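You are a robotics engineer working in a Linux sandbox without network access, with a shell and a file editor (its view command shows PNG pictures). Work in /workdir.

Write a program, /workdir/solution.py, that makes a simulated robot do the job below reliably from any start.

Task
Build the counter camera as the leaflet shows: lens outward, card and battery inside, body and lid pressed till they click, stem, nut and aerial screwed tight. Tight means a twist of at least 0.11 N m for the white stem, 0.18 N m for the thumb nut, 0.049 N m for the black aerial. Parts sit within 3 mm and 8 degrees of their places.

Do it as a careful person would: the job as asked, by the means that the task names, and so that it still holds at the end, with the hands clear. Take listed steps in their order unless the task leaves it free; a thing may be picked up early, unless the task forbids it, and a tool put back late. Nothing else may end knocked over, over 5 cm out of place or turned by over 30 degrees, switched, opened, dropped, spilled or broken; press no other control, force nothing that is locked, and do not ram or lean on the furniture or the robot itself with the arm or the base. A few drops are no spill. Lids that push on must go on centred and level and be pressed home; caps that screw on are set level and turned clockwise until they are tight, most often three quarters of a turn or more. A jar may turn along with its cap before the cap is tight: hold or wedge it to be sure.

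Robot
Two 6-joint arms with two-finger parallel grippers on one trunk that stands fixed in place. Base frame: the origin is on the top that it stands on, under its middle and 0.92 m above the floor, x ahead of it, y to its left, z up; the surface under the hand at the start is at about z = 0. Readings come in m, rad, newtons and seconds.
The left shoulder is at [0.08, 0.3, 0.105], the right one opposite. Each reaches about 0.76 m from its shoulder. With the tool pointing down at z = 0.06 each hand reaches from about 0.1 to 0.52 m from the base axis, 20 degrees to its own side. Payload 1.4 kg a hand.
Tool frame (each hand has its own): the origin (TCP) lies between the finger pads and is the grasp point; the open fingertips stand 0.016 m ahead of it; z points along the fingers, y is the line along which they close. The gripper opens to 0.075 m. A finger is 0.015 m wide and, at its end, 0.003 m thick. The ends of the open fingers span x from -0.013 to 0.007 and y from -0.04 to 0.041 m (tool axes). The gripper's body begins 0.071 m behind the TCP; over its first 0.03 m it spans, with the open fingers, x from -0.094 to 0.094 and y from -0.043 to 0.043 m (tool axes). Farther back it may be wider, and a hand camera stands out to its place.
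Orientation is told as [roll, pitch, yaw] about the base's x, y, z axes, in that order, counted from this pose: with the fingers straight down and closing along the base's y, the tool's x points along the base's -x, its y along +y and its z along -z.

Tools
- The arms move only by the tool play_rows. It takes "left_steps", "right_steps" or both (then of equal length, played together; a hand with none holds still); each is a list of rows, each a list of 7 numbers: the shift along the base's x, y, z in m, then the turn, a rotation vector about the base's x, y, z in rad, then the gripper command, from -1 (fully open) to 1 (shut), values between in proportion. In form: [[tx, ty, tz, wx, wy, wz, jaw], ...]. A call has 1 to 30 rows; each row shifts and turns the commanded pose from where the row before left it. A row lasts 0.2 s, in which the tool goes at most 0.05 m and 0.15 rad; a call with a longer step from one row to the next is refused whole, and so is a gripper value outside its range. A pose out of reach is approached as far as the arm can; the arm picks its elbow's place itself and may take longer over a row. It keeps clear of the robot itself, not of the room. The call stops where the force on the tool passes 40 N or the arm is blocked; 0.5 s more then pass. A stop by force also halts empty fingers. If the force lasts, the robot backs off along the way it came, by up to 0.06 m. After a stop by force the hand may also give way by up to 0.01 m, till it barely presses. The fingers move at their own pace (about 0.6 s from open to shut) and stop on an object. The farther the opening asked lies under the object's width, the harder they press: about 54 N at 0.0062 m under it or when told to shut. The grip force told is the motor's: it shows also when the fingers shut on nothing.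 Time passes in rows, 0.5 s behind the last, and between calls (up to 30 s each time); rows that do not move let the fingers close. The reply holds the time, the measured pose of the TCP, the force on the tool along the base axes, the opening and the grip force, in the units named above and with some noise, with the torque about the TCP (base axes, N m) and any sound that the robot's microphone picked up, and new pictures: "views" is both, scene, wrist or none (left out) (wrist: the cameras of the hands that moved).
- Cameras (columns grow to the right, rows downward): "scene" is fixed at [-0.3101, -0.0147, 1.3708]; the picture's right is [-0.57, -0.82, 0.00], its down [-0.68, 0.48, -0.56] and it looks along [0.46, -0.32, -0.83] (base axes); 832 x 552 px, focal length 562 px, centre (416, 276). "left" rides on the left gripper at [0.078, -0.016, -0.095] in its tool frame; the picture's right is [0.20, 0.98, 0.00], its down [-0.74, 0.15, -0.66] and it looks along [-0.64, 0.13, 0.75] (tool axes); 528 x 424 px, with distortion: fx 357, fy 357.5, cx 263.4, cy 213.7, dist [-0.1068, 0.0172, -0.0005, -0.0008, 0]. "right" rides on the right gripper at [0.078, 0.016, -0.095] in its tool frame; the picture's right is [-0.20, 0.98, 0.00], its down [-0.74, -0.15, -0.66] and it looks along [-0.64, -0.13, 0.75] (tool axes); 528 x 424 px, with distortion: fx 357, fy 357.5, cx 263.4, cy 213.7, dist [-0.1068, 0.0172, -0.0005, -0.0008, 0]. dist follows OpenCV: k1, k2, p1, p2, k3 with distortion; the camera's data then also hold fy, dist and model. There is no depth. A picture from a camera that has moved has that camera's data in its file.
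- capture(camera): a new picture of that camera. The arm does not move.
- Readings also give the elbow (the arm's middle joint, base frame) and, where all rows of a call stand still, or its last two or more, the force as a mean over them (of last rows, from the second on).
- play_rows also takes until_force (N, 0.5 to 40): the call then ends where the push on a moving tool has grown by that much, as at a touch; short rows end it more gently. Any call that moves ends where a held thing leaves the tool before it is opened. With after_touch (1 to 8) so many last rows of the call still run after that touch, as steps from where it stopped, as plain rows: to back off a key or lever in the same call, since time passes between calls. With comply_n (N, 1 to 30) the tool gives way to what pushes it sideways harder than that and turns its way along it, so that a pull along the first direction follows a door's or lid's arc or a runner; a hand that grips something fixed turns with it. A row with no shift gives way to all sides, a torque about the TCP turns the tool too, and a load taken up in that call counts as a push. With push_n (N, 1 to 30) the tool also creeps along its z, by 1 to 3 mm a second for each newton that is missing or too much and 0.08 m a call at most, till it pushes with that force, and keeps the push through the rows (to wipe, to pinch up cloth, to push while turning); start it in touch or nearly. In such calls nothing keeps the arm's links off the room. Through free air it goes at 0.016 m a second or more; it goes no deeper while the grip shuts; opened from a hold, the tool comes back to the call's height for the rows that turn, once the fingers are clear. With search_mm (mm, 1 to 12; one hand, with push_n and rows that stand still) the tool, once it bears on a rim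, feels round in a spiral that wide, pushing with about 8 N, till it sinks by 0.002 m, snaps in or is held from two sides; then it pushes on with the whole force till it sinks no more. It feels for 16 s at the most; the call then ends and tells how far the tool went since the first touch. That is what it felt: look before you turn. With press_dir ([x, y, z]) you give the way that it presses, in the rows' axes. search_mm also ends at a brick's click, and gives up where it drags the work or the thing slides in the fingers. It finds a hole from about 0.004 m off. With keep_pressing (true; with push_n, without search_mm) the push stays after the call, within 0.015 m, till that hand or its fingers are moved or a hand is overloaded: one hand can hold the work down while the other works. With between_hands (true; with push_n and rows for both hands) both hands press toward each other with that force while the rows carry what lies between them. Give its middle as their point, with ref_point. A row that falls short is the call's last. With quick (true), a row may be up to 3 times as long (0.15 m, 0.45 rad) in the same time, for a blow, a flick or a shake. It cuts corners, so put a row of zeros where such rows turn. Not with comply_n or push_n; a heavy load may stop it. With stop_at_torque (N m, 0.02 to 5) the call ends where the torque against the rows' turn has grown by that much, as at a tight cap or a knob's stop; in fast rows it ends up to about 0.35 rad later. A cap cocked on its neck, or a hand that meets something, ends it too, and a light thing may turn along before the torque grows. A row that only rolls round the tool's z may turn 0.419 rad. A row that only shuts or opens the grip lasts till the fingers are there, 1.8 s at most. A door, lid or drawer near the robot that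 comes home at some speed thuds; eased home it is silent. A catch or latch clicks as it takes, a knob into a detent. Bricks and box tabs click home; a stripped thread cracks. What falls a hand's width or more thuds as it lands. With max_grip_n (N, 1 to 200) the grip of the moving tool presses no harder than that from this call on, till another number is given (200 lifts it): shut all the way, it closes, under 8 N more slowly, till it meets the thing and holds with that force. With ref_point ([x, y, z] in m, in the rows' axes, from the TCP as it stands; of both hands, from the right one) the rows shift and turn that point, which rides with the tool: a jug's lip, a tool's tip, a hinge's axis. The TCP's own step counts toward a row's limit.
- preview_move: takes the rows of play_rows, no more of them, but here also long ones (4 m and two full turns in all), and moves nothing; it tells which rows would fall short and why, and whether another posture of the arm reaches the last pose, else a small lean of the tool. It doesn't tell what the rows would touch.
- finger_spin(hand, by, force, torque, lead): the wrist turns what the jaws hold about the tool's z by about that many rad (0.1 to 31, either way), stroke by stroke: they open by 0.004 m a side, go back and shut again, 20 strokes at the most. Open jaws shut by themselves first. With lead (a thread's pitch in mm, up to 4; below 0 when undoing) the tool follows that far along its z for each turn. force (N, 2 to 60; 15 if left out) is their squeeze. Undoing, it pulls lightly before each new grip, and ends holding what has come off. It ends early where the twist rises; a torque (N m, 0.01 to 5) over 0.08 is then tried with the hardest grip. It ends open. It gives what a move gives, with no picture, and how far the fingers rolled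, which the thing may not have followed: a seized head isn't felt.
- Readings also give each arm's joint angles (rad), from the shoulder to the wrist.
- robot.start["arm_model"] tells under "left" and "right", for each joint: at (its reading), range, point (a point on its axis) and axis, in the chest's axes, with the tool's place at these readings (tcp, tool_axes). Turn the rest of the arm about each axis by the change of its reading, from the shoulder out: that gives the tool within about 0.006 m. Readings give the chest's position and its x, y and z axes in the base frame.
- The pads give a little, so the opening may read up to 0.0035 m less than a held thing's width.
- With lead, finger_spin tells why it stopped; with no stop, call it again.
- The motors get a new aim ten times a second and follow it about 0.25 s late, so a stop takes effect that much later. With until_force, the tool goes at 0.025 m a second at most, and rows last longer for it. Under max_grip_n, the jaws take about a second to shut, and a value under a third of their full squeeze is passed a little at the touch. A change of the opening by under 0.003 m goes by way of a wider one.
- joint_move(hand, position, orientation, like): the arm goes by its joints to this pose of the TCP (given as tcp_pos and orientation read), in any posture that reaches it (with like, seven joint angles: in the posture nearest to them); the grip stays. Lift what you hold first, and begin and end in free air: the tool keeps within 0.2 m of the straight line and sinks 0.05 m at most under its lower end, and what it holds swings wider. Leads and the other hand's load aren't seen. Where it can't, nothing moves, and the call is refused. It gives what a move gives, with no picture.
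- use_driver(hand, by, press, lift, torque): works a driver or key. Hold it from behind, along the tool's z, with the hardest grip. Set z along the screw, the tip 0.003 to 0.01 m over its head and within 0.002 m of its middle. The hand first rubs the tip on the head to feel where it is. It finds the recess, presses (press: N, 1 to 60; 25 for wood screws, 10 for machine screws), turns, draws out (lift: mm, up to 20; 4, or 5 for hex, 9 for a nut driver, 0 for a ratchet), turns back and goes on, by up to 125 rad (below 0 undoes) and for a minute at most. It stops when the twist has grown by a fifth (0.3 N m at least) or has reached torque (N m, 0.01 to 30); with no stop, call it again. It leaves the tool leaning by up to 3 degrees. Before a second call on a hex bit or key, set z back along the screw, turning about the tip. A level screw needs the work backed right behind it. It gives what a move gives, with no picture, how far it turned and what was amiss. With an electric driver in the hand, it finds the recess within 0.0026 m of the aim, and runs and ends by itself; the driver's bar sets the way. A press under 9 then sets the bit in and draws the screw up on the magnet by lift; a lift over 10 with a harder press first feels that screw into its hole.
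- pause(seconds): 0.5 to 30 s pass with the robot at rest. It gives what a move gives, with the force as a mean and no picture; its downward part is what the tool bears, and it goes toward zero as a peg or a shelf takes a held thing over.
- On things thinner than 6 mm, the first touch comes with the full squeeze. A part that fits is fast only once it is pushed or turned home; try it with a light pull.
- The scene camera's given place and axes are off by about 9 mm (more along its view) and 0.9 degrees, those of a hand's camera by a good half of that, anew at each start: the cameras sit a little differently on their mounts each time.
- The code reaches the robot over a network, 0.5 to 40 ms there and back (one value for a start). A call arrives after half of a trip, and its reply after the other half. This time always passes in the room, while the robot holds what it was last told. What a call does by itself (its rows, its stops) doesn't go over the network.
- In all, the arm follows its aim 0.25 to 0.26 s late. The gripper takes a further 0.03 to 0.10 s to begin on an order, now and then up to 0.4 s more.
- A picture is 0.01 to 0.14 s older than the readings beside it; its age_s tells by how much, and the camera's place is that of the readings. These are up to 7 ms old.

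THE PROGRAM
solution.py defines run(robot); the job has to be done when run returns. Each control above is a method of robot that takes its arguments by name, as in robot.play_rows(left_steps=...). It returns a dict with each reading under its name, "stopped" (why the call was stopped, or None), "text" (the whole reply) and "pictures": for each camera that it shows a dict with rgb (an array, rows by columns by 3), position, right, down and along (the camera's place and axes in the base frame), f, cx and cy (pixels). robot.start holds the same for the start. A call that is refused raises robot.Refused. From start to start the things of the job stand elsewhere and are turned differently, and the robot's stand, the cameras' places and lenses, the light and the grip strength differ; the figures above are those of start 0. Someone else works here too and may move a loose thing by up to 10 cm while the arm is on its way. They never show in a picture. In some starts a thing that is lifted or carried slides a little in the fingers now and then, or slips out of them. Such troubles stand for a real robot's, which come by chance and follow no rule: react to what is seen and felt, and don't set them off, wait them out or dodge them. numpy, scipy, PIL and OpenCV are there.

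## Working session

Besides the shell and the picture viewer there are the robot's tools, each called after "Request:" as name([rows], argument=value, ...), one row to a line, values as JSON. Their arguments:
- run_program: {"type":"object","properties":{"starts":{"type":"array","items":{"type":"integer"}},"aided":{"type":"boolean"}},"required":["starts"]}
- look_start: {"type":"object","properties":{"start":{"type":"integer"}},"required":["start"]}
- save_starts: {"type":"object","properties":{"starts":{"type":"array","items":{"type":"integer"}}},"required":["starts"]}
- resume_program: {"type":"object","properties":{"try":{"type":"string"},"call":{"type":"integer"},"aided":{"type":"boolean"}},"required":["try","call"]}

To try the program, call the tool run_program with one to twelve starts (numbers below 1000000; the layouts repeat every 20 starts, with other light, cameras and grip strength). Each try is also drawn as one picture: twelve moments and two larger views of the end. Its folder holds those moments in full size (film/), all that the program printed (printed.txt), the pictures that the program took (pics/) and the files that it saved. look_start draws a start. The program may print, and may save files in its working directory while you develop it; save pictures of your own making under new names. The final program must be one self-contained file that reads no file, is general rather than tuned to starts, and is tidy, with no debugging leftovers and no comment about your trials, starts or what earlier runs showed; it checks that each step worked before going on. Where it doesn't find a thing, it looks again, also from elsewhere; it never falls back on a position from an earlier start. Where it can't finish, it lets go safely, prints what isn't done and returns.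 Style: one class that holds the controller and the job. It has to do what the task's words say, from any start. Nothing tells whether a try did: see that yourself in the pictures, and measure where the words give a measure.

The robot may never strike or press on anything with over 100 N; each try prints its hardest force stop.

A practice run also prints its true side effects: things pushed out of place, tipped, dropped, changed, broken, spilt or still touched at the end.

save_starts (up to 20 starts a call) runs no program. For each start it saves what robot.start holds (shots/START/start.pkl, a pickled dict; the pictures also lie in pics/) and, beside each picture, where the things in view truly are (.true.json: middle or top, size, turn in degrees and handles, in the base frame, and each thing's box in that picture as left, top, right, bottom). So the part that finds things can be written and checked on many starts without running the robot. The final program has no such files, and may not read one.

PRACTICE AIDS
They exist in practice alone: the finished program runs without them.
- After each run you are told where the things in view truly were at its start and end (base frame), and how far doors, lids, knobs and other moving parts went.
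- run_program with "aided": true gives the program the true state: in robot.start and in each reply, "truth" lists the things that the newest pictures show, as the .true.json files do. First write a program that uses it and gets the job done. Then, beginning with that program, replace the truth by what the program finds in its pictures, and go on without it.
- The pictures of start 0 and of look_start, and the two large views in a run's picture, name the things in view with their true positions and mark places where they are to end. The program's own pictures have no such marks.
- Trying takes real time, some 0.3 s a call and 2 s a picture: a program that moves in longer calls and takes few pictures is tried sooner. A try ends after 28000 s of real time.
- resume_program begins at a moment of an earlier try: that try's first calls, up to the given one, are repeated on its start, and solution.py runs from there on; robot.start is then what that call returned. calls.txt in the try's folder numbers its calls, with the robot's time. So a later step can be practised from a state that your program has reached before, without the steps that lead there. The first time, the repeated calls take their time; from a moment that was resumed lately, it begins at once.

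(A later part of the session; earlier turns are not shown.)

```bash
cd /workdir; cat src/a_geometry.py
```

```text
"""Builds the counter camera of the leaflet with two soft arms and their wrist cameras.

One Kalman filter holds what is believed about the arms (base, joint and camera errors) and about
every part. Each picture corrects it by fitting the edges of the parts' shapes and of the fingers.
Lengths are in metres; shapes and the tables that describe them are written in millimetres.
"""
import contextlib
import functools
import itertools
import re
from types import SimpleNamespace as Record

import cv2
import numpy as np
from numpy.linalg import inv, norm, solve
from scipy.sparse.csgraph import shortest_path
from scipy.spatial import ConvexHull
from scipy.spatial.distance import cdist
from scipy.spatial.transform import Rotation

MM = 1e-3
DEG = np.pi / 180
X, Y, Z = np.eye(3)
SIDE = {'left': 1, 'right': -1}
OTHER = {'left': 'right', 'right': 'left'}
JOINTS = [0, 1, 3, 4, 5, 6]
FINGERS_DOWN = np.diag([-1., 1., -1., 1.])
OPEN = 75 * MM
REST = np.array([-.25, -.25, 1.6, 1.2, np.pi / 2, 0])


# ---------------------------------------------------------------- poses

def unit(v):
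    return v / np.maximum(norm(v, axis=-1, keepdims=True), 1e-12)


def pose(shift=(0, 0, 0), turn=(0, 0, 0)):
    """The 4 x 4 poses of shifts and rotation vectors."""
    shift, turn = np.broadcast_arrays(np.asarray(shift, float), np.asarray(turn, float))
    result = np.zeros(shift.shape[:-1] + (4, 4))
    matrices = Rotation.from_rotvec(turn.reshape(-1, 3).copy()).as_matrix()
    result[..., :3, :3] = matrices.reshape(shift.shape + (3,))
    result[..., :3, 3] = shift
    result[..., 3, 3] = 1
    return result


def yawed(angle):
    return pose(turn=np.multiply.outer(angle, Z))


def lifted(height):
    return pose(np.multiply.outer(height, Z))


def from_axes(axes, origin):
    return pose(origin, Rotation.from_matrix(np.transpose(axes)).as_rotvec())


def rotvec(matrices):
    flat = matrices[..., :3, :3].reshape(-1, 3, 3)
    return Rotation.from_matrix(flat).as_rotvec().reshape(matrices.shape[:-2] + (3,))


def gap(start, end):
    """Shift and turn from one pose to another, in the axes of the first."""
    step = inv(start) @ end
    return np.concatenate([step[..., :3, 3], rotvec(step)], -1)


def nudged(frame, step):
    """A pose moved by a shift and a turn in its own axes."""
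    return frame @ pose(step[:3], step[3:])


def place(frame, points):
    """Points given in a frame, told in its parent's axes."""
    return points @ np.swapaxes(frame[..., :3, :3], -1, -2) + frame[..., None, :3, 3]


def skew(v):
    return np.cross(np.eye(3), v)


def adjoint(frame):
    turn = frame[:3, :3]
    return np.block([[turn, skew(frame[:3, 3]) @ turn], [np.zeros((3, 3)), turn]])


def heading(frame):
    return np.arctan2(frame[..., 1, 0], frame[..., 0, 0])


def levelled(frame):
    return pose(frame[:3, 3], heading(frame) * Z)


def wrapped(angle, period=2 * np.pi):
    return (angle + period / 2) % period - period / 2


def spaced(start, end, count):
    return start + np.multiply.outer((np.arange(count) + .5) / count, np.subtract(end, start))


# ---------------------------------------------------------------- shapes
# An edge point is a row: centre of its rounding, tangent, the normals of its two faces, radius of
# the rounding, and for the outline of a rod the side on which it lies.

def edge(start, end, first, second, soft, step=3 * MM):
    count = int(np.clip(round(norm(end - start) / step), 2, 15 + 120 * norm(end - start)))
    inward = soft * (first + second) / (1 + first @ second)
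    rest = np.r_[unit(end - start), first, second, soft, 0]
    return [np.r_[point - inward, rest] for point in spaced(start, end, count)]


def solid(corners, edges, frame=np.eye(4)):
    """A convex piece; without corners it is a hollow, of which only the rim counts."""
    edges = np.reshape(edges, (-1, 14))
    edges[:, :3] = place(frame, edges[:, :3])
    for column in (3, 6, 9):
        edges[:, column:column + 3] = edges[:, column:column + 3] @ frame[:3, :3].T
    planes = np.tile([0, 0, 0, 1. if corners is None else -1.], (18, 1))
    if corners is not None:
        corners = place(frame, np.asarray(corners))
        faces = np.unique(ConvexHull(corners).equations.round(5), axis=0)
        planes[:len(faces)] = faces
    return Record(corners=corners, edges=edges, planes=planes)


def box(x, y, z, soft=0., frame=np.eye(4), hollow=False):
    """A box between the given bounds; a single number stands for plus and minus that."""
    low, high = np.array([(-v, v) if np.isscalar(v) else v for v in (x, y, z)]).T * MM
    middle, half, soft, edges = (low + high) / 2, (high - low) / 2, soft * MM, []
    for along, u, v in itertools.product(range(3), (-1, 1), (-1, 1)):
        first, second = np.eye(3)[(along + 1) % 3] * u, np.eye(3)[(along + 2) % 3] * v
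        centre = middle + (first + second) * half
        reach = np.eye(3)[along] * max(half[along] - soft - .5 * MM, .1 * MM)
        if hollow:
            if first[2] + second[2] <= 0:
                continue
            first, second = (n if n[2] else -n for n in (first, second))
        edges += edge(centre - reach, centre + reach, first, second, soft)
    return solid(None if hollow else list(itertools.product(*zip(low, high))), edges, frame)


def rod(radius, z, soft=0., top=None, rims=(0, 1), frame=np.eye(4), hollow=False):
    """A cylinder or cone along the z axis of a frame."""
    radii, z, soft = np.array([radius, top or radius]) * MM, np.array(z) * MM, soft * MM
    edges = []
    for end in (1,) if hollow else rims:
        up = 2 * end - 1
        for angle in spaced(0, 2 * np.pi, int(np.clip(radius * 2.2, 12, 70))):
            out = np.array([np.cos(angle), np.sin(angle), 0])
            centre = out * (radii[end] - soft) + Z * (z[end] - up * soft)
            edges.append(np.r_[centre, np.cross(Z, out), up * Z, -out if hollow else out, soft, 0])
    if hollow:
        return solid(None, edges, frame)
    count = int(np.clip((z[1] - z[0]) / (2.5 * MM), 3, 20))
    for height, r in spaced(np.array([z[0] + soft, radii[0]]), [z[1] - soft, radii[1]], count):
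        edges += [np.r_[Z * height, Z, np.zeros(6), r, side] for side in (-1, 1)]
    ring = [(np.cos(angle), np.sin(angle)) for angle in spaced(0, 2 * np.pi, 16)]
    corners = [(r * c, r * s, height) for r, height in zip(radii, z) for c, s in ring]
    return solid(corners, edges, frame)


def shape(*solids):
    edges = np.vstack([piece.edges for piece in solids])
    corners = np.vstack([piece.corners for piece in solids if piece.corners is not None])
    planes, size = np.array([piece.planes for piece in solids]), np.ptp(corners, axis=0)
    cloud = corners.min(0) + np.random.default_rng(0).random((int(size.max() * 2e4), 3)) * size
    depth = -(np.c_[cloud, np.ones(len(cloud))] @ np.swapaxes(planes, 1, 2)).max(2)
    inside = np.abs(depth[0]) < 3 * MM if size.max() > .3 else depth.max(0) > 0
    return Record(solids=solids, edges=edges, corners=corners, planes=planes,
                  skin=np.vstack([corners, edges[edges[:, 13] == 0, :3][::2]]),
                  inner=cloud[inside][:50 + int(size.max() / (2 * MM))],
                  owner=np.repeat(range(len(solids)), [len(piece.edges) for piece in solids]),
                  middle=corners.min(0) + size / 2, radius=norm(size) / 2, girth=np.median(size))


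# Sections of a finger: z, x of its sloping side, y of its inner and outer face.
FINGER = np.array([[16, -3.6, 0, 2.6], [8, -12.2, 0, 4.3], [-11.5, -29, .6, 7.6],
                   [-26, -42.5, 1.7, 13.3], [-45, -56.5, 2.6, 21.5], [-71, -62, 3, 29]]) * MM
FINGER_FRONT = 7 * MM


@functools.lru_cache(maxsize=64)
def fingers(width):
    """Both fingers in the tool frame, with points all over them for clearance checks."""
    solids, skin = [], []
    for side in (-1, 1):
        rings = np.array([[(x, side * (width / 2 + y), z) for x, y in
                           ((back, inner), (FINGER_FRONT, inner), (FINGER_FRONT, outer), (back, outer))]
                          for z, back, inner, outer in FINGER])
        for level, (upper, lower) in enumerate(zip(rings, rings[1:])):
            middle, edges = (upper + lower) / 2, []
            for k in range(3 if level < 4 else 0):
                normals = unit(np.cross(lower[k] - upper[k], middle[[k - 1, k + 1]] - middle[k]))
                normals *= np.sign(normals @ (middle[k] - middle.mean(0)))[:, None]
                edges += edge(upper[k], lower[k], *normals, .8 * MM)
            solids.append(solid(np.vstack([upper, lower]), edges))
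            for ring in np.linspace(upper, lower, 3, endpoint=False):
                count = 3 + level // 2 * 2
                skin += [np.linspace(ring[0], ring[1], count), np.linspace(ring[3], ring[2], count)]
    result = shape(*solids)
    result.skin = np.vstack(skin)
    return result


# Balls (x, y, z, radius) that cover the left gripper's body and camera, in its tool frame.
GRIPPER = np.array([(x, y, -84, 15) for x in (-80, -60, -40, -20, 0, 18) for y in (-30, -10, 10, 30)]
                   + [(-44, 0, z, 33) for z in (-110, -135, -160, -185)]
                   + [(-80, 0, -106, 20), (82, -17, -101, 21), (52, -12, -108, 11), (25, -8, -114, 11),
                      (12, -18, -62, 14)]) * MM

LENS = pose((0, -33 * MM, 35.6 * MM), 90 * DEG * X)
BOSS = pose((0, 44.3 * MM, 0))
SHEET = pose(-96.5 * MM * Y, 63 * DEG * X) @ pose(148.5 * MM * Y)
SHAPES = {
    'foot': shape(rod(62, (0, 13), 2), rod(13.5, (13, 22)), rod(3.4, (22, 34), 1, rims=(1,))),
    'stem': shape(rod(11, (0, 75), .4), rod(2.9, (75, 100.7), .5)),
    'arm': shape(rod(13, (0, 14), frame=BOSS), rod(3, (0, 14), frame=BOSS, hollow=True),
                 box(12, (-2.3, 36), (0, 5.6)), box(24.4, (-57, -2.3), (0, 13.6))),
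    'nut': shape(rod(14.7, (3.3, 15)), rod(3, (0, 15), hollow=True), solid(rod(7, (0, 3.3)).corners, [])),
    'body': shape(box(28, (-33, 38.3), (9.3, 61), .5), box(24.4, (-29.3, 12.8), (61, 67)),
                  box(20, (-20.3, 25.7), (0, 9.3)), box(17.8, (-26, -6.4), (20, 66.3), hollow=True),
                  rod(2.9, (61, 72.5), 1, frame=pose((0, 29.5 * MM, 0))),
                  rod(19.6, (0, 3.3), frame=LENS), rod(9.4, (3.3, 7.4), frame=LENS)),
    'card': shape(box(12, 1, (0, 32))),
    'battery': shape(box(17, 9, (0, 57), 2.1)),
    'lid': shape(box(28, 25, (0, 23), 1.5)),
    'aerial': shape(rod(6.7, (0, 42), rims=(0,)), rod(6.7, (42, 52), top=5.5, rims=()),
                    rod(5.5, (52, 87.3), 1, top=4.2, rims=(1,))),
    'board': shape(box(59.7, 119.7, (0, 8), 1.8),
                   *(box((-55.5, 2), (y - 2.5, y + 2.5), (8, 12.6)) for y in (22.5, -54.7, -80))),
    'block': shape(box(26, 50, (0, 20), .7), box(18.6, (13.3, 34.2), (5, 20), hollow=True)),
    'leaflet': shape(box(210, 148.5, (-2, 0), frame=SHEET),
                     solid([(x, y, z) for x in (-.21, .21) for y, z in ((-.094, 0), (.0965, 0), (.03, .24))], [])),
}

# The colour of each thing against the counter's, as logarithms of lightness, warmth and greenness, and their spread.
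BLUE, GREY = ((.1, -.5, .08), (.7, .17, .15)), ((.3, .12, 0), (.33, .12, .08))
COLOURS = {
    'leaflet': ((.85, .2, 0), (.45, .2, .1)),
    'board': BLUE,
    'block': BLUE,
    'foot': ((-.42, .16, 0), (.33, .13, .08)),
    'body': ((.7, .2, 0), (.55, .15, .08)),
    'stem': ((.9, .2, 0), (.45, .15, .08)),
    'arm': GREY,
    'lid': GREY,
    'battery': ((0, 1.55, .18), (1.2, .6, .25)),
    'aerial': ((-.75, .08, 0), (.5, .22, .1)),
    'nut': ((-.8, .13, 0), (.45, .17, .1)),
    'card': ((-.2, .8, -.45), (1., .7, .28)),
}
TINTS = np.array([[1 / 3, 1, -.5], [1 / 3, 0, 1], [1 / 3, -1, -.5]], np.float32)

# Room that the arms keep out of: the robot's mast and arm sockets, the counter's back and the goods on the left.
KEEP_OUT = [shape(rod(54, (0, 100)), rod(40, (100, 500), top=105, frame=pose(10 * MM * X))),
            *(shape(rod(60, (0, 135), frame=pose((.06, side * .3, 0)))) for side in (1, -1)),
            shape(box((660, 800), 900, (0, 300))), shape(box((-100, 700), (560, 900), (0, 250)))]
# Room in which things may stand that have not been seen yet: the parts, and the leaflet behind them.
UNEXPLORED = [shape(box((100, 700), 600, (0, 115))),
              shape(solid([(x, y, z) for x, z in ((.46, 0), (.58, .27), (.7, .27), (.7, 0)) for y in (-.31, .31)], []))]
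# The low goods on the right, from their near edge on.
GOODS = shape(box((60, 700), (-600, 0), (0, 55)))


def distances(form, frame, points):
    """How far points are at least from a shape; negative inside it."""
    local = place(inv(frame), points.reshape(-1, 3))
    result = norm(local - form.middle, axis=1) - form.radius
    near = result < 70 * MM
    planes = form.planes.reshape(-1, 4)
    heights = local[near] @ planes[:, :3].T + planes[:, 3]
    result[near] = heights.reshape(-1, *form.planes.shape[:2]).max(2).min(1)
    return result.reshape(points.shape[:-1])


# ---------------------------------------------------------------- pictures

def picture(data):
    """A wrist picture with its lens data and colour gradients."""
    tone = cv2.GaussianBlur(16 * np.sqrt(data['rgb'].astype(np.float32) + 8), (0, 0), .7)
    slopes = [cv2.Sobel(tone, cv2.CV_32F, dx, 1 - dx, scale=1 / 8) for dx in (1, 0)]
    return Record(rgb=data['rgb'], slopes=slopes, ridges=None,
                  tints=np.log(cv2.blur(data['rgb'], (3, 3)) + np.float32(6)) @ TINTS,
                  focal=np.array([data['f'], data['fy']]), centre=np.array([data['cx'], data['cy']]),
                  dist=np.array(data['dist'], float), size=np.array(data['rgb'].shape[1::-1]))


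def project(pic, points):
    """Pixels of points given in the camera's frame."""
    flat = points[..., :2] / np.maximum(points[..., 2:], MM)
    k1, k2, p1, p2, _ = pic.dist
    square = np.minimum((flat ** 2).sum(-1, keepdims=True), 1.8)
    scale = 1 + square * (k1 + square * k2) + 2 * (flat * (p2, p1)).sum(-1, keepdims=True)
    return pic.centre + pic.focal * (flat * scale + square * (p2, p1))


def rays(pic, pixels):
    flat = (np.asarray(pixels, float).reshape(-1, 1, 2) - pic.centre) / pic.focal
    flat = cv2.undistortPoints(flat, np.eye(3), pic.dist)[:, 0]
    return unit(np.c_[flat, np.ones(len(flat))])


def in_view(pic, points, border=4):
    """Which points fall on the picture, above the strip that the gripper's rail covers."""
    pixels = project(pic, points)
    inside = (pixels > border) & (pixels < pic.size * (1, .87) - border)
    return inside.all(-1) & (points[..., 2] > 30 * MM)


def sample(image, pixels):
    grid = pixels.reshape(len(pixels), -1, 2).astype(np.float32)
    values = cv2.remap(image, grid, None, cv2.INTER_LINEAR, borderMode=cv2.BORDER_REPLICATE)
    return values.reshape(pixels.shape[:-1] + (-1,))


def likeness(name, tints):
    """How well tints, told against the counter's, match a thing's colour: 0 to 1."""
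    middle, spread = np.array(COLOURS[name], np.float32)
    return np.exp(-.7 * np.square(np.square((tints - middle) / spread).sum(-1)))


def silhouette(pic, form, frame):
    """The pixels that a shape covers, given its frame in camera axes, with a little to spare."""
    mask = np.zeros(pic.size[::-1], np.uint8)
    for piece in form.solids:
        if piece.corners is not None:
            cloud = place(frame, np.linspace(piece.corners[:, None], piece.corners, 5).reshape(-1, 3))
            cloud = cloud[norm(cloud[:, :2], axis=1) < 1.3 * cloud[:, 2]]
            if len(cloud) > 2:
                cv2.fillConvexPoly(mask, cv2.convexHull(project(pic, cloud).astype(np.int32)), 1)
    return cv2.dilate(mask, np.ones((7, 7))) > 0


def moved_planes(planes, frame, grow):
    result = planes @ inv(frame)
    result[..., 3] -= grow
    return result


def behind_solids(points, planes):
    """For each point and solid: does the solid lie between the origin and the point?"""
    rate = (points @ planes[..., :3].reshape(-1, 3).T).reshape(len(points), *planes.shape[:2])
    rate = np.where(np.abs(rate) < 1e-9, 1e-9, rate)
    cut = -planes[..., 3] / rate
    return np.where(rate < 0, cut, 0).max(-1).clip(0) < np.where(rate > 0, cut, 1).min(-1).clip(None, 1)


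def behind_balls(points, balls):
    way = unit(points)
    along = (way @ balls[:, :3].T).clip(0, norm(points, axis=1)[:, None])
    return (norm(along[..., None] * way[:, None] - balls[:, :3], axis=2) < balls[:, 3]).any(1)


def outline(pic, form, frame, screen=None):
    """The edge points of a shape that show, given its frame and what screens it in camera axes."""
    centre, tangent, first, second = np.split(form.edges[:, :12], 4, axis=1)
    radius, side = form.edges[:, 12:13], form.edges[:, 13]
    sight = inv(frame)[:3, 3] - centre
    facing = np.array([(normal * unit(sight)).sum(1) for normal in (first, second)])
    rim = (side != 0) | (facing.min(0) < .06)
    across = unit(np.cross(tangent, sight))
    toward = np.cross(across, tangent)
    across *= np.where(side != 0, side, np.sign((across * (first + second)).sum(1) + 1e-12))[:, None]
    lean = radius / np.maximum((toward * sight).sum(1, keepdims=True), radius + 1e-6)
    graze = across * np.sqrt(1 - lean ** 2) + toward * lean
    local = centre + radius * np.where(rim[:, None], graze, unit(first + second))
    points = place(frame, local)
    kept = np.flatnonzero(((side != 0) | (facing.max(0) > .06)) & in_view(pic, points))
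    own = behind_solids(points[kept], moved_planes(form.planes, frame, -.4 * MM))
    own[np.arange(len(kept)), form.owner[kept]] = False
    kept = kept[~own.any(1)]
    if screen is not None:
        hidden = behind_solids(points[kept], screen.planes).any(1) | behind_balls(points[kept], screen.balls)
        kept = kept[~hidden]
    local, points, pixels = local[kept], points[kept], project(pic, points[kept])
    flow = np.stack([project(pic, points + 1e-5 * axis) - pixels for axis in frame[:3, :3].T], -1) / 1e-5
    normal = unit((flow @ tangent[kept, :, None])[:, ::-1, 0] * (1, -1))
    normal *= np.sign((normal * (flow @ across[kept, :, None])[..., 0]).sum(1))[:, None]
    flow = np.concatenate([flow, np.cross(local[:, None], flow)], -1)
    return Record(index=kept, local=local, tangent=tangent[kept], pixels=pixels, normal=normal, rim=rim[kept], flow=flow,
                  rows=(normal[:, None] @ flow)[:, 0])


def edge_candidates(pic, seen, reach):
    """Offsets and weights of the picture's edges along the normal of each edge point."""
    offsets = np.arange(-reach - .5, reach + .6, .5)
    normal = seen.normal[:, None]
    along = normal[..., ::-1] * (1, -1)
    line = seen.pixels[:, None] + offsets[:, None] * normal
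    dx, dy = (sum(sample(slope, line + k * along) for k in (-1.5, 0, 1.5)) / 3 for slope in pic.slopes)
    strength, astray = (norm(dx * way[..., :1] + dy * way[..., 1:], axis=-1) for way in (normal, along))
    before, here, after = strength[:, :-2], strength[:, 1:-1], strength[:, 2:]
    peak = (here >= before) & (here > after) & (here > 2) & (here > 1.6 * astray[:, 1:-1])
    refined = offsets[1:-1] + .25 * (before - after) / np.minimum(before - 2 * here + after, -1e-6)
    return np.where(peak, refined, 0), peak * (np.minimum(here, 20) / 20) ** .8


def best_shift(pic, pixels, directions, weights, spread):
    """The shift in the picture, likely under a 2 x 2 covariance, at which an outline fits best."""
    pad = 64
    if pic.ridges is None:
        pic.ridges = []
        for angle in np.arange(8) * np.pi / 8:
            c, s, (dx, dy) = np.float32(np.cos(angle)), np.float32(np.sin(angle)), pic.slopes
            ridge = (norm(c * dx + s * dy, axis=2) - norm(c * dy - s * dx, axis=2) - .7).clip(0, 5) / 5
            pic.ridges.append(np.pad(cv2.GaussianBlur(cv2.dilate(ridge, np.ones((3, 3))), (0, 0), 1.2), pad))
    span = int(min(3.5 * np.sqrt(spread.diagonal().max()) + 2, pad))
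    bins = np.round(np.arctan2(directions[:, 0], -directions[:, 1]) * 8 / np.pi).astype(int) % 8
    score = np.zeros((2 * span + 1, 2 * span + 1), np.float32)
    for (u, v), k, weight in zip(pixels.clip(0, pic.size - 1).round().astype(int) + pad, bins, weights.tolist()):
        score += weight * pic.ridges[k][v - span:v + span + 1, u - span:u + span + 1]
    shifts = np.stack(np.meshgrid(*[np.arange(-span, span + 1)] * 2), -1)
    score = score / weights.sum() - .012 * ((shifts @ inv(spread + 4 * np.eye(2))) * shifts).sum(-1)
    best = np.unravel_index(score.argmax(), score.shape)
    return shifts[best], score[best]


def slide(pic, form, frame, spread, screen):
    """Moves and turns an uncertain shape to where its outline fits best as a whole."""
    seen = outline(pic, form, frame, screen)
    if len(seen.index) < 12:
        return None
    flow = seen.flow.mean(0)
    blur = flow @ spread @ flow.T
    gain = spread @ flow.T @ inv(blur + 2 * np.eye(2))
    sizes, axes = np.linalg.eigh(spread - gain @ flow @ spread)
    root = axes * np.sqrt(sizes.clip(0))
    _, warps, ways = np.linalg.svd(seen.rows @ root / np.sqrt(len(seen.rows)), full_matrices=False)
    if blur.trace() < 4 and warps[0] < 1.2:
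        return Record(frame=frame, spread=spread, score=0)
    counts = np.minimum(np.floor(warps / 1.2), (5, 3, 1, 0, 0, 0)).astype(int)
    grid = np.array(list(itertools.product(*(np.arange(-n, n + 1) * 2.6 / (n + .5) for n in counts))))
    root, few, found = root @ ways.T, slice(None, None, len(seen.rows) // 120 + 1), []
    for point in grid[norm(grid, axis=1) < 2.7]:
        trial = nudged(frame, root @ point)
        pixels, ahead = (project(pic, place(trial, seen.local[few] + k * MM * seen.tangent[few])) for k in (0, 1))
        shift, score = best_shift(pic, pixels, ahead - pixels, np.where(seen.rim[few], 1., .5), blur)
        found.append((score - .012 * point @ point, nudged(trial, gain @ shift)))
    score, frame = max(found, key=lambda pair: pair[0])
    root = root / (counts + 1)
    return Record(frame=frame, spread=root @ root.T, score=score)


def align(pic, form, expected, spread, screen, start=None):
    """Fits a shape's pose in the camera's frame to the picture's edges, given a prior on it."""
    start = start or slide(pic, form, expected, spread, screen)
    if start is None:
        return None
    frame, prior, blur = start.frame, inv(spread + 1e-10 * np.eye(6)), None
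    for _ in range(3):
        seen = outline(pic, form, frame, screen)
        if len(seen.index) < 12:
            return None
        if blur is None:
            blur = np.sqrt(((seen.rows @ start.spread) * seen.rows).sum(1)).clip(0, 5)[:, None]
        blur = np.full((len(seen.index), 1), blur.mean()) if len(blur) != len(seen.index) else blur
        offsets, weights = edge_candidates(pic, seen, np.ceil(2.5 + 2 * blur.max()))
        known, step = gap(expected, frame), np.zeros(6)
        for _ in range(5):
            width = .8 + blur
            miss = offsets - (seen.rows @ step)[:, None]
            share = weights * np.exp(-.5 * (miss / width) ** 2)
            share /= share.sum(1, keepdims=True) + .06
            trust = np.where(seen.rim, 1., .35) / (.8 * width[:, 0]) ** 2
            information = seen.rows.T @ (seen.rows * (trust * share.sum(1))[:, None])
            pull = seen.rows.T @ (trust * (share * offsets).sum(1))
            step = solve(information + prior, pull - prior @ known)
            blur = blur * .72
        frame = nudged(frame, step)
    hits = ((np.abs(miss) < 1.1) & (weights > 0)).any(1)
    count = np.where(seen.rim, 1., .3)
    return Record(frame=frame, information=information, pull=pull - information @ step, seen=seen, hits=hits,
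                  quality=hits @ count / count.sum(), count=count.sum())
```

```bash
cd /workdir; cat src/b_belief.py
```

```text
# ---------------------------------------------------------------- the controller and the job

# Standard deviations of a pose: x, y, z in mm, then the turns about them in mrad.
ON_COUNTER = (15, 15, .3, 2, 2, 100)
IN_HAND = (.8, .3, .8, 15, 40, 40)
SHAPE_ERROR = (.2, .2, .2, 4, 4, 4)
# How many times less exact than that some shapes are.
ROUGH = {'board': 6, 'leaflet': 15}
# Joint errors in mrad: fixed offsets, give under gravity (per N m), and what changes with posture.
JOINT_OFFSET = (10, 12, 12, 35, 35, 35)
JOINT_GIVE = ((.8, 1, 4, 8), (1, 1.5, 3, 6))
JOINT_WOBBLE = np.array([2.4, 1.5, 1.8, 2.5, 2.5, 2.5])
# How hard the joints pull toward their command, in N m per rad.
STIFFNESS = np.array([80, 80, 80, 10, 10, 10])

COUNTER = np.stack(np.meshgrid(np.arange(.07, .6, .02), np.arange(-.32, .5, .02), [0]), -1).reshape(-1, 3)
# The places among which the leaflet is sought: behind the parts, facing the robot.
LEAFLET_PLACES = np.array([pose((x, y, 0), yaw * DEG * Z) for x in np.arange(.46, .7, .012)
                           for y in np.arange(-.2, .2, .015) for yaw in range(-102, -77, 4)])
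# What share of a thing's outline has to fit for it to be recognised.
RECOGNISED = .7
# What share of the outline fits in a clear case, where that is less than three quarters.
CLEAR = {'nut': .65, 'board': .6, 'foot': .7, 'arm': .72}
ROUND = ('foot', 'stem', 'nut', 'aerial')
# What share of a thing has to show for it to be recognised, where that is less than usual.
LEAST_SHOWN = {'board': .55, 'card': .35}
# In how many turns a thing looks much the same at first sight.
LOOK_ALIKES = {'board': 2, 'block': 2, 'body': 8, 'lid': 4, 'arm': 2, 'battery': 4, 'card': 4}
# Things of one colour, of which one may be taken for the other.
RIVALS = {'arm': 'lid', 'lid': 'arm'}

HOVER, GAPE = 15 * MM, 5 * MM
PAD, TIP = np.array([[1, 0, 11], [6, 0, 16]]) * MM
PITCHES = np.array([-30, -15, 0, 10, 20, 30, 40, 50, 60, 70]) * DEG
# How far a held part may sink in the fingers without touching anything on its way.
SAG = 20 * MM
ALL_ROUND = [(yaw, None) for yaw in range(0, 360, 15)]
# For each part: where the pads take it (mm), the yaws of the tool with the width between the pads,
# its width if it is round, and the squeeze in N.
GRIPS = {
    'stem': Record(at=(0, 0, 60), ways=ALL_ROUND, width=22, squeeze=30),
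    'arm': Record(at=(0, 44.3, 10), ways=[(side + yaw, None) for side in (90, 270) for yaw in (-30, -15, 0, 15, 30)],
                  width=26, squeeze=40),
    'nut': Record(at=(0, 0, 10), ways=ALL_ROUND, width=29, squeeze=30),
    'body': Record(at=(0, 2.7, 42), ways=[(90, 56), (270, 56)], squeeze=45),
    'card': Record(at=(0, 0, 28), ways=[(0, 2), (180, 2), (90, 24), (270, 24)], squeeze=20),
    'battery': Record(at=(0, 0, 52), ways=[(0, 18), (180, 18), (90, 34), (270, 34)], squeeze=30),
    'lid': Record(at=(0, 0, 13), ways=[(0, 50), (180, 50), (90, 56), (270, 56)], squeeze=40),
    'aerial': Record(at=(0, 0, 36), ways=ALL_ROUND, width=13.4, squeeze=20),
}
# Grips that serve only to carry a part to where it can be taken better.
SPARE_GRIPS = {'arm': [Record(at=(0, y, 8), ways=[(90, 48.8), (270, 48.8)]) for y in (-15, -42)]}
# For each part, in the leaflet's order: what it goes on and where it sits there (mm), how much
# higher it is as it enters, and by how many degrees it can turn and still be the same.
SEATS = {
    'stem': Record(on='foot', at=(0, 0, 22.2), hover=27, entry=12, drop=4, period=15),
    'arm': Record(on='stem', at=(0, -44.3, 75), hover=40, entry=26, drop=0, period=360),
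    'nut': Record(on='stem', at=(0, 0, 89), hover=27, entry=12, drop=4, period=15),
    'body': Record(on='arm', at=(0, -32.35, 5.8), hover=24, entry=8, drop=0, period=360),
    'card': Record(on='body', at=(0, 5.7, 47), hover=35, entry=20, drop=1.5, period=180),
    'battery': Record(on='body', at=(0, -16.2, 22.5), hover=59.5, entry=44.5, drop=2, period=180),
    'lid': Record(on='body', at=(0, -8.25, 61), hover=28, entry=6, drop=2, period=180),
    'aerial': Record(on='body', at=(0, 29.5, 61), hover=27, entry=11.5, drop=4, period=15),
}
# For each screwed part: the twist that ends a stroke, well over what counts as tight, and the squeeze at which
# the pads slip a little above that.
THREADS = {
    'stem': Record(twist=.18, squeeze=18),
    'nut': Record(twist=.27, squeeze=22),
    'aerial': Record(twist=.1, squeeze=14),
}
# For each part with a latch: the spots at which the fingertips press it, and the forces in N, step by step.
LATCHES = {
    'body': Record(spots=[(-21, 25, 61), (21, 25, 61)], forces=(3, 6, 9)),
    'lid': Record(spots=[(0, 0, 23)], forces=(4, 8, 12, 15, 18, 20)),
}
SEATING_FORCES = (4, 8, 12, 15)


def require(condition, complaint):
    """Breaks off a step that did not work."""
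    if not condition:
        raise RuntimeError(complaint)


def noise(deviation, about=np.eye(4)):
    """The covariance of independent errors; those of a pose may be told in another frame that rides with it."""
    result = np.diag(np.square(np.multiply(deviation, MM)))
    return adjoint(about) @ result @ adjoint(about).T if len(result) == 6 else result


def awkwardness(pitches):
    """How much a tool's lean hinders it; one that leans far, or away from its camera, is a last resort."""
    return np.abs(pitches) + (np.abs(pitches - 20 * DEG) > 25 * DEG)


@functools.lru_cache(maxsize=None)
def grips(name):
    """All ways to hold a part: tool poses in its frame, with their widths, yaws, pitches and drawbacks."""
    ways = np.array([(*table.at, width or table.width, yaw * DEG, pitch, table is not GRIPS[name])
                     for table in [GRIPS[name], *SPARE_GRIPS.get(name, [])]
                     for pitch in PITCHES for yaw, width in table.ways])
    widths, (yaws, pitches, spare) = ways[:, 3] * MM, ways[:, 4:].T
    tools = pose(ways[:, :3] * MM) @ pointing(yaws, pitches) @ pose(-PAD)
    costs = .4 * awkwardness(pitches) + .5 * (widths > 5 * widths.min())
    return Record(tools=tools, widths=widths, yaws=yaws, pitches=pitches, spare=spare > 0, costs=costs)


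def clearing(name):
    """How far open fingers have to rise from their grip on a part to be well clear of it."""
    return SHAPES[name].corners[:, 2].max() - GRIPS[name].at[2] * MM + 1.3 * HOVER


def pointing(yaws, pitches):
    """Orientations of a tool that points down, leaning toward its camera by the pitches."""
    return yawed(yaws) @ pose(turn=np.outer(-pitches, Y)) @ FINGERS_DOWN


class CameraBuilder:
    """Looks at the parts, plans for both arms and puts the camera together."""

    def __init__(self, robot):
        self.robot, self.reply = robot, robot.start
        self.value, self.slot, self.parent, self.cov = {}, {}, {}, np.zeros((0, 0))
        self.arms = {hand: self.new_arm(hand) for hand in SIDE}
        self.known, self.trust, self.mounted = [], dict.fromkeys(SHAPES, 0), ['foot']
        self.zones = [(zone, np.eye(4)) for zone in KEEP_OUT + UNEXPLORED]
        self.latches, self.bearings, self.done = 0, [], []
        self.votes, self.doubted = np.zeros(len(LEAFLET_PLACES)), {name: [] for name in SHAPES}
        self.random = np.random.default_rng(0)
        self.lens = picture(robot.start['pictures']['left'])
        for name in SHAPES:
            self.add_block(name, np.eye(4), ON_COUNTER)

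    # ------------------------------------------------------------ arms

    def new_arm(self, hand):
        start = self.robot.start
        model, chest = start['arm_model'][hand], np.array(start['chest position'])
        points, axes = np.array(model['point'])[JOINTS] + chest, unit(np.array(model['axis'])[JOINTS])
        screws = np.zeros((6, 4, 4))
        for screw, point, axis in zip(screws, points, axes):
            screw[:3] = np.c_[skew(axis), np.cross(point, axis)]
        tool = from_axes(model['tool_axes'], model['tcp'] + chest)
        wrist = place(tool, np.array([[-44, 0, -166]]) * MM)[0]
        ridge = unit(np.cross(points[3] - points[2], axes[2]))
        ridge *= np.sign(ridge[2]) * 45 * MM
        balls = [(1, p, 45) for p in np.linspace(points[1], points[2], 6)[3:]]
        balls += [(2, p, 42) for p in np.linspace(points[2] + ridge, points[3], 7)]
        balls += [(3, points[4] + 15 * MM * unit(points[4] - wrist), 40), (3, (points[3] + points[4]) / 2, 40)]
        balls += [(5, p, r / MM) for p, r in zip(place(tool, GRIPPER[:, :3] * (1, SIDE[hand], 1)), GRIPPER[:, 3])]
        masses = [(points[1] + points[2]) / 2, (points[2] + points[3]) / 2, (points[3] + points[4]) / 2,
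                  points[5], tool[:3, 3] - .1 * tool[:3, 2]]
        view = start['pictures'][hand]
        camera = from_axes([view['right'], view['down'], view['along']], view['position'])
        self.add_block((hand, 'base'), pose(points[0]), (6, 6, 6, 12, 15, 8))
        self.add_block((hand, 'joints'), np.r_[np.zeros(6), JOINT_GIVE[0], np.zeros(6)] * MM,
                       np.r_[JOINT_OFFSET, JOINT_GIVE[1], JOINT_WOBBLE])
        self.add_block((hand, 'camera'), inv(self.read_pose(hand)) @ camera, (4.5, 4.5, 4.5, 10, 10, 10))
        self.parent[hand, 'camera'] = hand
        home = np.array(model['at'])[JOINTS]
        return Record(home=home, limits=np.array(model['range'])[JOINTS].T, points=points, axes=axes,
                      screws=screws, tool=tool, masses=np.array(masses), q=home, way=np.zeros(6),
                      links=[link for link, _, _ in balls], centres=np.array([p for _, p, _ in balls]),
                      radii=np.array([r for _, _, r in balls]) * MM, aim=self.read_pose(hand),
                      trim=np.zeros(6), tied=False, counter_tints=[], jaw=OPEN, width=start[hand + '_width'],
                      holds=None, claim=np.zeros((0, 6)), refused=np.zeros((0, 6)))

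    def read_pose(self, hand):
        turn = Rotation.from_euler('xyz', self.reply[hand + '_orientation']).as_rotvec()
        return pose(self.reply[hand + '_tcp_pos'], turn) @ FINGERS_DOWN

    def chain(self, hand, q):
        """The links' motions from the home posture, and the joints' screw axes, for an ideal arm."""
        arm = self.arms[hand]
        angle = (q - arm.home)[..., None, None]
        links = np.eye(4) + np.sin(angle) * arm.screws + (1 - np.cos(angle)) * (arm.screws @ arm.screws)
        for k in range(1, 6):
            links[..., k, :, :] = links[..., k - 1, :, :] @ links[..., k, :, :]
        axes = (links[..., :3, :3] @ arm.axes[..., None])[..., 0]
        points = place(links, arm.points[:, None])[..., 0, :]
        return Record(links=links, axes=axes, points=points, tool=links[..., 5, :, :] @ arm.tool)

    def ideal_joints(self, hand, targets, q, rounds=20):
        """Joint angles near q that bring an ideal arm to the targets, and whether they do."""
        low, high = self.arms[hand].limits
        q = np.broadcast_to(q, targets.shape[:-2] + (6,))
        for _ in range(rounds):
            now = self.chain(hand, q)
            turn = rotvec(targets[..., :3, :3] @ np.swapaxes(now.tool[..., :3, :3], -1, -2))
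            error = np.concatenate([targets[..., :3, 3] - now.tool[..., :3, 3], .2 * turn], -1)
            if np.abs(error).max() < 1e-6:
                break
            rates = np.concatenate([np.cross(now.axes, now.tool[..., None, :3, 3] - now.points), .2 * now.axes], -1)
            step = solve(rates @ np.swapaxes(rates, -1, -2) + 2e-5 * np.eye(6), rates @ error[..., None])[..., 0]
            q = (q + step / np.maximum(np.abs(step).max(-1, keepdims=True) / .5, 1)).clip(low - .15, high + .15)
        return q, np.abs(error).max(-1) < 2e-4

    def joint_error(self, hand, q):
        """How far the joints truly are from their readings, and how that hangs on the belief."""
        arm, now = self.arms[hand], self.chain(hand, q)
        centres = place(now.links[..., 1:, :, :], arm.masses[:, None])[..., 0, :]
        basis = np.zeros(np.shape(q) + (16,))
        basis[..., :6] = basis[..., 10:] = np.eye(6)
        weights = 9.81 * np.array([1.5, 1., .47, .4, .7])
        for k in range(1, 5):
            lever = centres[..., k - 1:, :] - now.points[..., k:k + 1, :]
            basis[..., k, 5 + k] = -np.cross(now.axes[..., k:k + 1, :], lever)[..., 2] @ weights[k - 1:]
        return basis @ self.value[hand, 'joints'] - (2.2 * MM * arm.way[0], 0, 0, 0, 0, 0), basis

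    def base_error(self, hand):
        return self.value[hand, 'base'] @ pose(-self.arms[hand].points[0])

    def posture(self, hand, q):
        """Where the tool and the balls that cover the arm truly are at the readings q."""
        arm, base = self.arms[hand], self.base_error(hand)
        now = self.chain(hand, q + self.joint_error(hand, q)[0])
        balls = place(base @ now.links[..., arm.links, :, :], arm.centres[:, None])[..., 0, :]
        return base @ now.tool, balls

    def joints_for(self, hand, targets, near=None):
        """The readings at which the tool truly is at the targets, and their room to the limits."""
        arm = self.arms[hand]
        if near is None:
            near = np.tile(arm.home, targets.shape[:-2] + (1,))
            out = targets[..., :3, 3] - .166 * targets[..., :3, 2] - .044 * targets[..., :3, 0] - arm.points[0]
            near[..., 0] = arm.axes[0, 2] * np.arctan2(out[..., 1], out[..., 0])
        q, reached = self.ideal_joints(hand, inv(self.base_error(hand)) @ targets, near)
        q = q - self.joint_error(hand, q - self.joint_error(hand, q)[0])[0]
        return q, np.where(reached, np.minimum(q - arm.limits[0], arm.limits[1] - q).min(-1), -1)

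    def take_readings(self, reply):
        self.reply = reply
        for hand, arm in self.arms.items():
            told = np.array(reply[hand + '_joint angles'])[JOINTS]
            q = self.ideal_joints(hand, self.read_pose(hand), told)[0]
            moved = q - arm.q
            arm.way = (arm.way + moved / 4e-3).clip(-1, 1)
            arm.q, arm.width = q, reply[hand + '_width']
            kept = np.exp(-np.minimum(norm(moved) / .6 + (norm(moved) > MM) * np.array([.4, .05, .05, .1, .1, .1]), 5))
            wobble = np.arange(self.slot[hand, 'joints'].stop - 6, self.slot[hand, 'joints'].stop)
            self.value[hand, 'joints'][10:] *= kept
            self.cov[wobble] *= kept[:, None]
            self.cov[:, wobble] *= kept
            self.cov[wobble, wobble] += (1 - kept ** 2) * (JOINT_WOBBLE * MM) ** 2

    # ------------------------------------------------------------ belief

    def add_block(self, name, value, deviation):
        size = len(self.cov)
        self.value[name], self.parent[name] = value, None
        self.slot[name] = slice(size, size + len(deviation))
        self.cov = np.pad(self.cov, (0, len(deviation)))
        self.loosen(name, deviation)

    def doubts(self, name, deviation, about=np.eye(4)):
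        """Errors of one block as a covariance of the whole belief; those of a pose are kept in its parent's axes."""
        cov, value = np.zeros_like(self.cov), self.value[name]
        cov[self.slot[name], self.slot[name]] = noise(deviation, value @ about if value.ndim == 2 else None)
        return cov

    def loosen(self, name, deviation, about=np.eye(4)):
        self.cov += self.doubts(name, deviation, about)

    def jostle(self):
        """Allows for the little that the work on it may have shifted the camera."""
        self.loosen('foot', (1, 1, 0, 0, 0, 0))
        if 'arm' in self.mounted:
            self.loosen('arm', (0, 0, 0, 0, 0, 20), BOSS)

    def believe(self, name, parent, relative, deviation, about=np.eye(4)):
        """Forgets what was known of a thing and takes it to be at a pose in its parent's frame."""
        self.parent[name], self.value[name] = parent, relative
        self.cov[self.slot[name]] = self.cov[:, self.slot[name]] = 0
        self.loosen(name, deviation, about)
        if name not in self.known:
            self.known.append(name)

    def locate(self, name):
        """A frame's pose, and how its twist in base axes hangs on the errors of the belief."""
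        rates = np.zeros((6, len(self.cov)))
        if name is None:
            return np.eye(4), rates
        if name in SIDE:
            q, base = self.arms[name].q, self.base_error(name)
            error, basis = self.joint_error(name, q)
            now = self.chain(name, q + error)
            screws = np.c_[np.cross(now.points, now.axes), now.axes].T
            rates[:, self.slot[name, 'base']] = np.eye(6)
            rates[:, self.slot[name, 'joints']] = adjoint(base) @ screws @ basis
            return base @ now.tool, rates
        origin, rates = self.locate(self.parent[name])
        rates[:, self.slot[name]] += adjoint(origin)
        return origin @ self.value[name], rates

    def root(self, name):
        """The thing that stands on the counter and carries this one."""
        return self.root(self.parent[name]) if self.parent.get(name) in SHAPES else name

    def where(self, name):
        return self.locate(name)[0]

    def relation(self, name, viewer):
        """A frame's pose in another, and how its twist in its own axes hangs on the errors."""
        (frame, rates), (origin, origin_rates) = self.locate(name), self.locate(viewer)
        return inv(origin) @ frame, adjoint(inv(frame)) @ (rates - origin_rates)

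    def hand_over(self, name, parent):
        """Lets a thing ride with another frame from now on, without changing what is known of it."""
        relative, rates = self.relation(name, parent)
        change = np.eye(len(self.cov))
        change[self.slot[name]] = adjoint(relative) @ rates
        self.cov = change @ self.cov @ change.T
        self.parent[name], self.value[name] = parent, relative

    def correct(self, name, viewer, frame, information, pull=np.zeros(6)):
        """Takes in a measurement of a frame's pose in another, given in information form."""
        before, step = dict(self.value), np.zeros(len(self.cov))
        for _ in range(2):
            expected, rates = self.relation(name, viewer)
            gain = self.cov @ rates.T @ inv(np.eye(6) + information @ rates @ self.cov @ rates.T)
            step = gain @ (pull + information @ (rates @ step - gap(frame, expected)))
            for key, value in before.items():
                part = step[self.slot[key]]
                self.value[key] = value + part if value.ndim == 1 else nudged(value, adjoint(inv(value)) @ part)
        self.cov = self.cov - gain @ information @ rates @ self.cov
        self.cov = (self.cov + self.cov.T) / 2

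    # ------------------------------------------------------------ seeing

    def form(self, name):
        return fingers(round(self.arms[name].width, 4)) if name in SIDE else SHAPES[name]

    def screens(self, hand):
        """All that may hide something from a hand's camera, in that camera's frame."""
        back = inv(self.where((hand, 'camera')))
        planes = {name: moved_planes(self.form(name).planes, back @ self.where(name), grow * MM)
                  for name, grow in [(hand, .7), (OTHER[hand], 1.5)] + [(name, -.4) for name in self.known]}
        other = self.arms[OTHER[hand]]
        return planes, np.c_[place(back, self.posture(OTHER[hand], other.q)[1]), other.radii]

    @staticmethod
    def screen_for(name, screens):
        return Record(planes=np.vstack([p for key, p in screens[0].items() if key != name]), balls=screens[1])

    def slack(self, name):
        """How far a thing and its carriers may have shifted unseen: in the fingers, on a seat or on the counter."""
        if self.parent[name] in SIDE:
            return self.doubts(name, (3.5, .6, 5, 30, 140, 140), inv(self.value[name]) @ pose(PAD))
        if self.parent[name] is None:
            tilt = (2, 80, 80) if name == 'arm' else (.3, 2, 2)
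            return self.doubts(name, (6, 6, *tilt, 120 * (name not in ROUND)))
        if name == 'arm':
            own = self.doubts(name, (0, 0, 0, 0, 0, 100) if 'nut' in self.done else (.3, .3, 2, 60, 40, 150), BOSS)
        else:
            fast = name in self.done and (name in THREADS or name in LATCHES and not self.unlatched())
            own = self.doubts(name, (.3, .3, 4, 15, 15, 10)) * (not fast)
        return own + .3 * self.slack(self.parent[name])

    def fit(self, name, hand, pic, screens, slack=0., guess=None):
        """Fits a thing to a picture, starting from the belief or from a guess at its pose, and judges the fit."""
        form = self.form(name)
        expected, rates = self.relation(None if guess else name, (hand, 'camera'))
        if guess:
            expected, rates = expected @ guess.frame, adjoint(inv(guess.frame)) @ rates
        spread = rates @ (self.cov + slack) @ rates.T + (guess.spread if guess else 0)
        fit = align(pic, form, expected, spread, self.screen_for(name, screens))
        if fit is not None:
            depth = np.r_[(inv(expected)[:3, 3] - form.middle) * .45 * MM / form.girth, 0, 0, 0]
            fit.error = ROUGH.get(name, 1) ** 2 * noise(SHAPE_ERROR, pose(form.middle)) + np.outer(depth, depth)
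            shift = gap(expected, fit.frame)
            fit.surprise = shift @ solve(spread + fit.error, shift)
            fit.good = fit.quality > .52 + 3 / fit.count and fit.surprise < 25 + 200 * max(fit.quality - .65, 0)
            fit.clear = fit.good and fit.quality > CLEAR.get(name, .75) and fit.surprise < 16
            fit.wide = spread[:3, :3].trace() > (3 * MM) ** 2
        return fit

    def absorb(self, name, hand, fit):
        """Corrects the belief by a fit, trusting it no further than the shapes are exact and the outline fits."""
        error = fit.error * (1 + 25 * max(CLEAR.get(name, .75) - fit.quality, 0)) ** 2
        damping = inv(np.eye(6) + fit.information @ error)
        self.correct(name, (hand, 'camera'), fit.frame, damping @ fit.information, damping @ fit.pull)

    def refit(self, name, hand, pic, screens, anchored):
        """Fits a thing that is not quite where it was expected: it may have shifted, or the camera may be off."""
        best, widening = self.fit(name, hand, pic, screens), 0
        if best is None or best.clear or best.count < 20 or name in (hand, 'leaflet'):
            return best
        slack = self.slack(name)
        if not anchored and self.parent[name] != hand:
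            slack = slack + self.doubts((hand, 'joints'), np.r_[np.zeros(10), 4 * JOINT_WOBBLE])
        count, needed = best.count, max(best.quality + (.06 if best.surprise < 16 else -.03), CLEAR.get(name, .75) - .1)
        for scale in (1, 3) if self.parent[name] in SIDE or not anchored else (1,):
            fit = self.fit(name, hand, pic, screens, scale ** 2 * slack)
            if fit is not None and fit.good and fit.quality > max(needed, .6 + 4 / fit.count) and fit.count > .7 * count:
                best, widening, needed = fit, scale ** 2 * slack, fit.quality + .06
        self.cov += widening
        return best

    def study(self, hand, pic):
        """Fits the fingers and every known thing to a picture, the clear cases first; returns the fits by name."""
        arm, fits, screens = self.arms[hand], {}, self.screens(hand)
        distance = {name: norm(self.relation(name, (hand, 'camera'))[0][:3, 3]) for name in self.known}
        names = sorted((name for name in self.known if distance[name] < .5),
                       key=lambda name: (self.trust[name] < 2, -np.sqrt(len(SHAPES[name].edges)) / distance[name]))
        queue, anchored = [hand] * (arm.width > 20 * MM and not arm.holds) + names, False
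        for name in queue:
            first = name not in fits
            fit = self.fit(name, hand, pic, screens) if first else self.refit(name, hand, pic, screens, anchored)
            if fit is None:
                continue
            fits[name] = fit
            if first and not fit.clear:
                queue.append(name)
            elif fit.good:
                self.absorb(name, hand, fit)
                anchored |= fit.count > 60 and name not in (hand, arm.holds, *ROUGH)
                screens = self.screens(hand) if fit.wide else screens
        self.balance(hand, pic, screens)
        self.review(hand, pic, fits, screens)
        return fits
```

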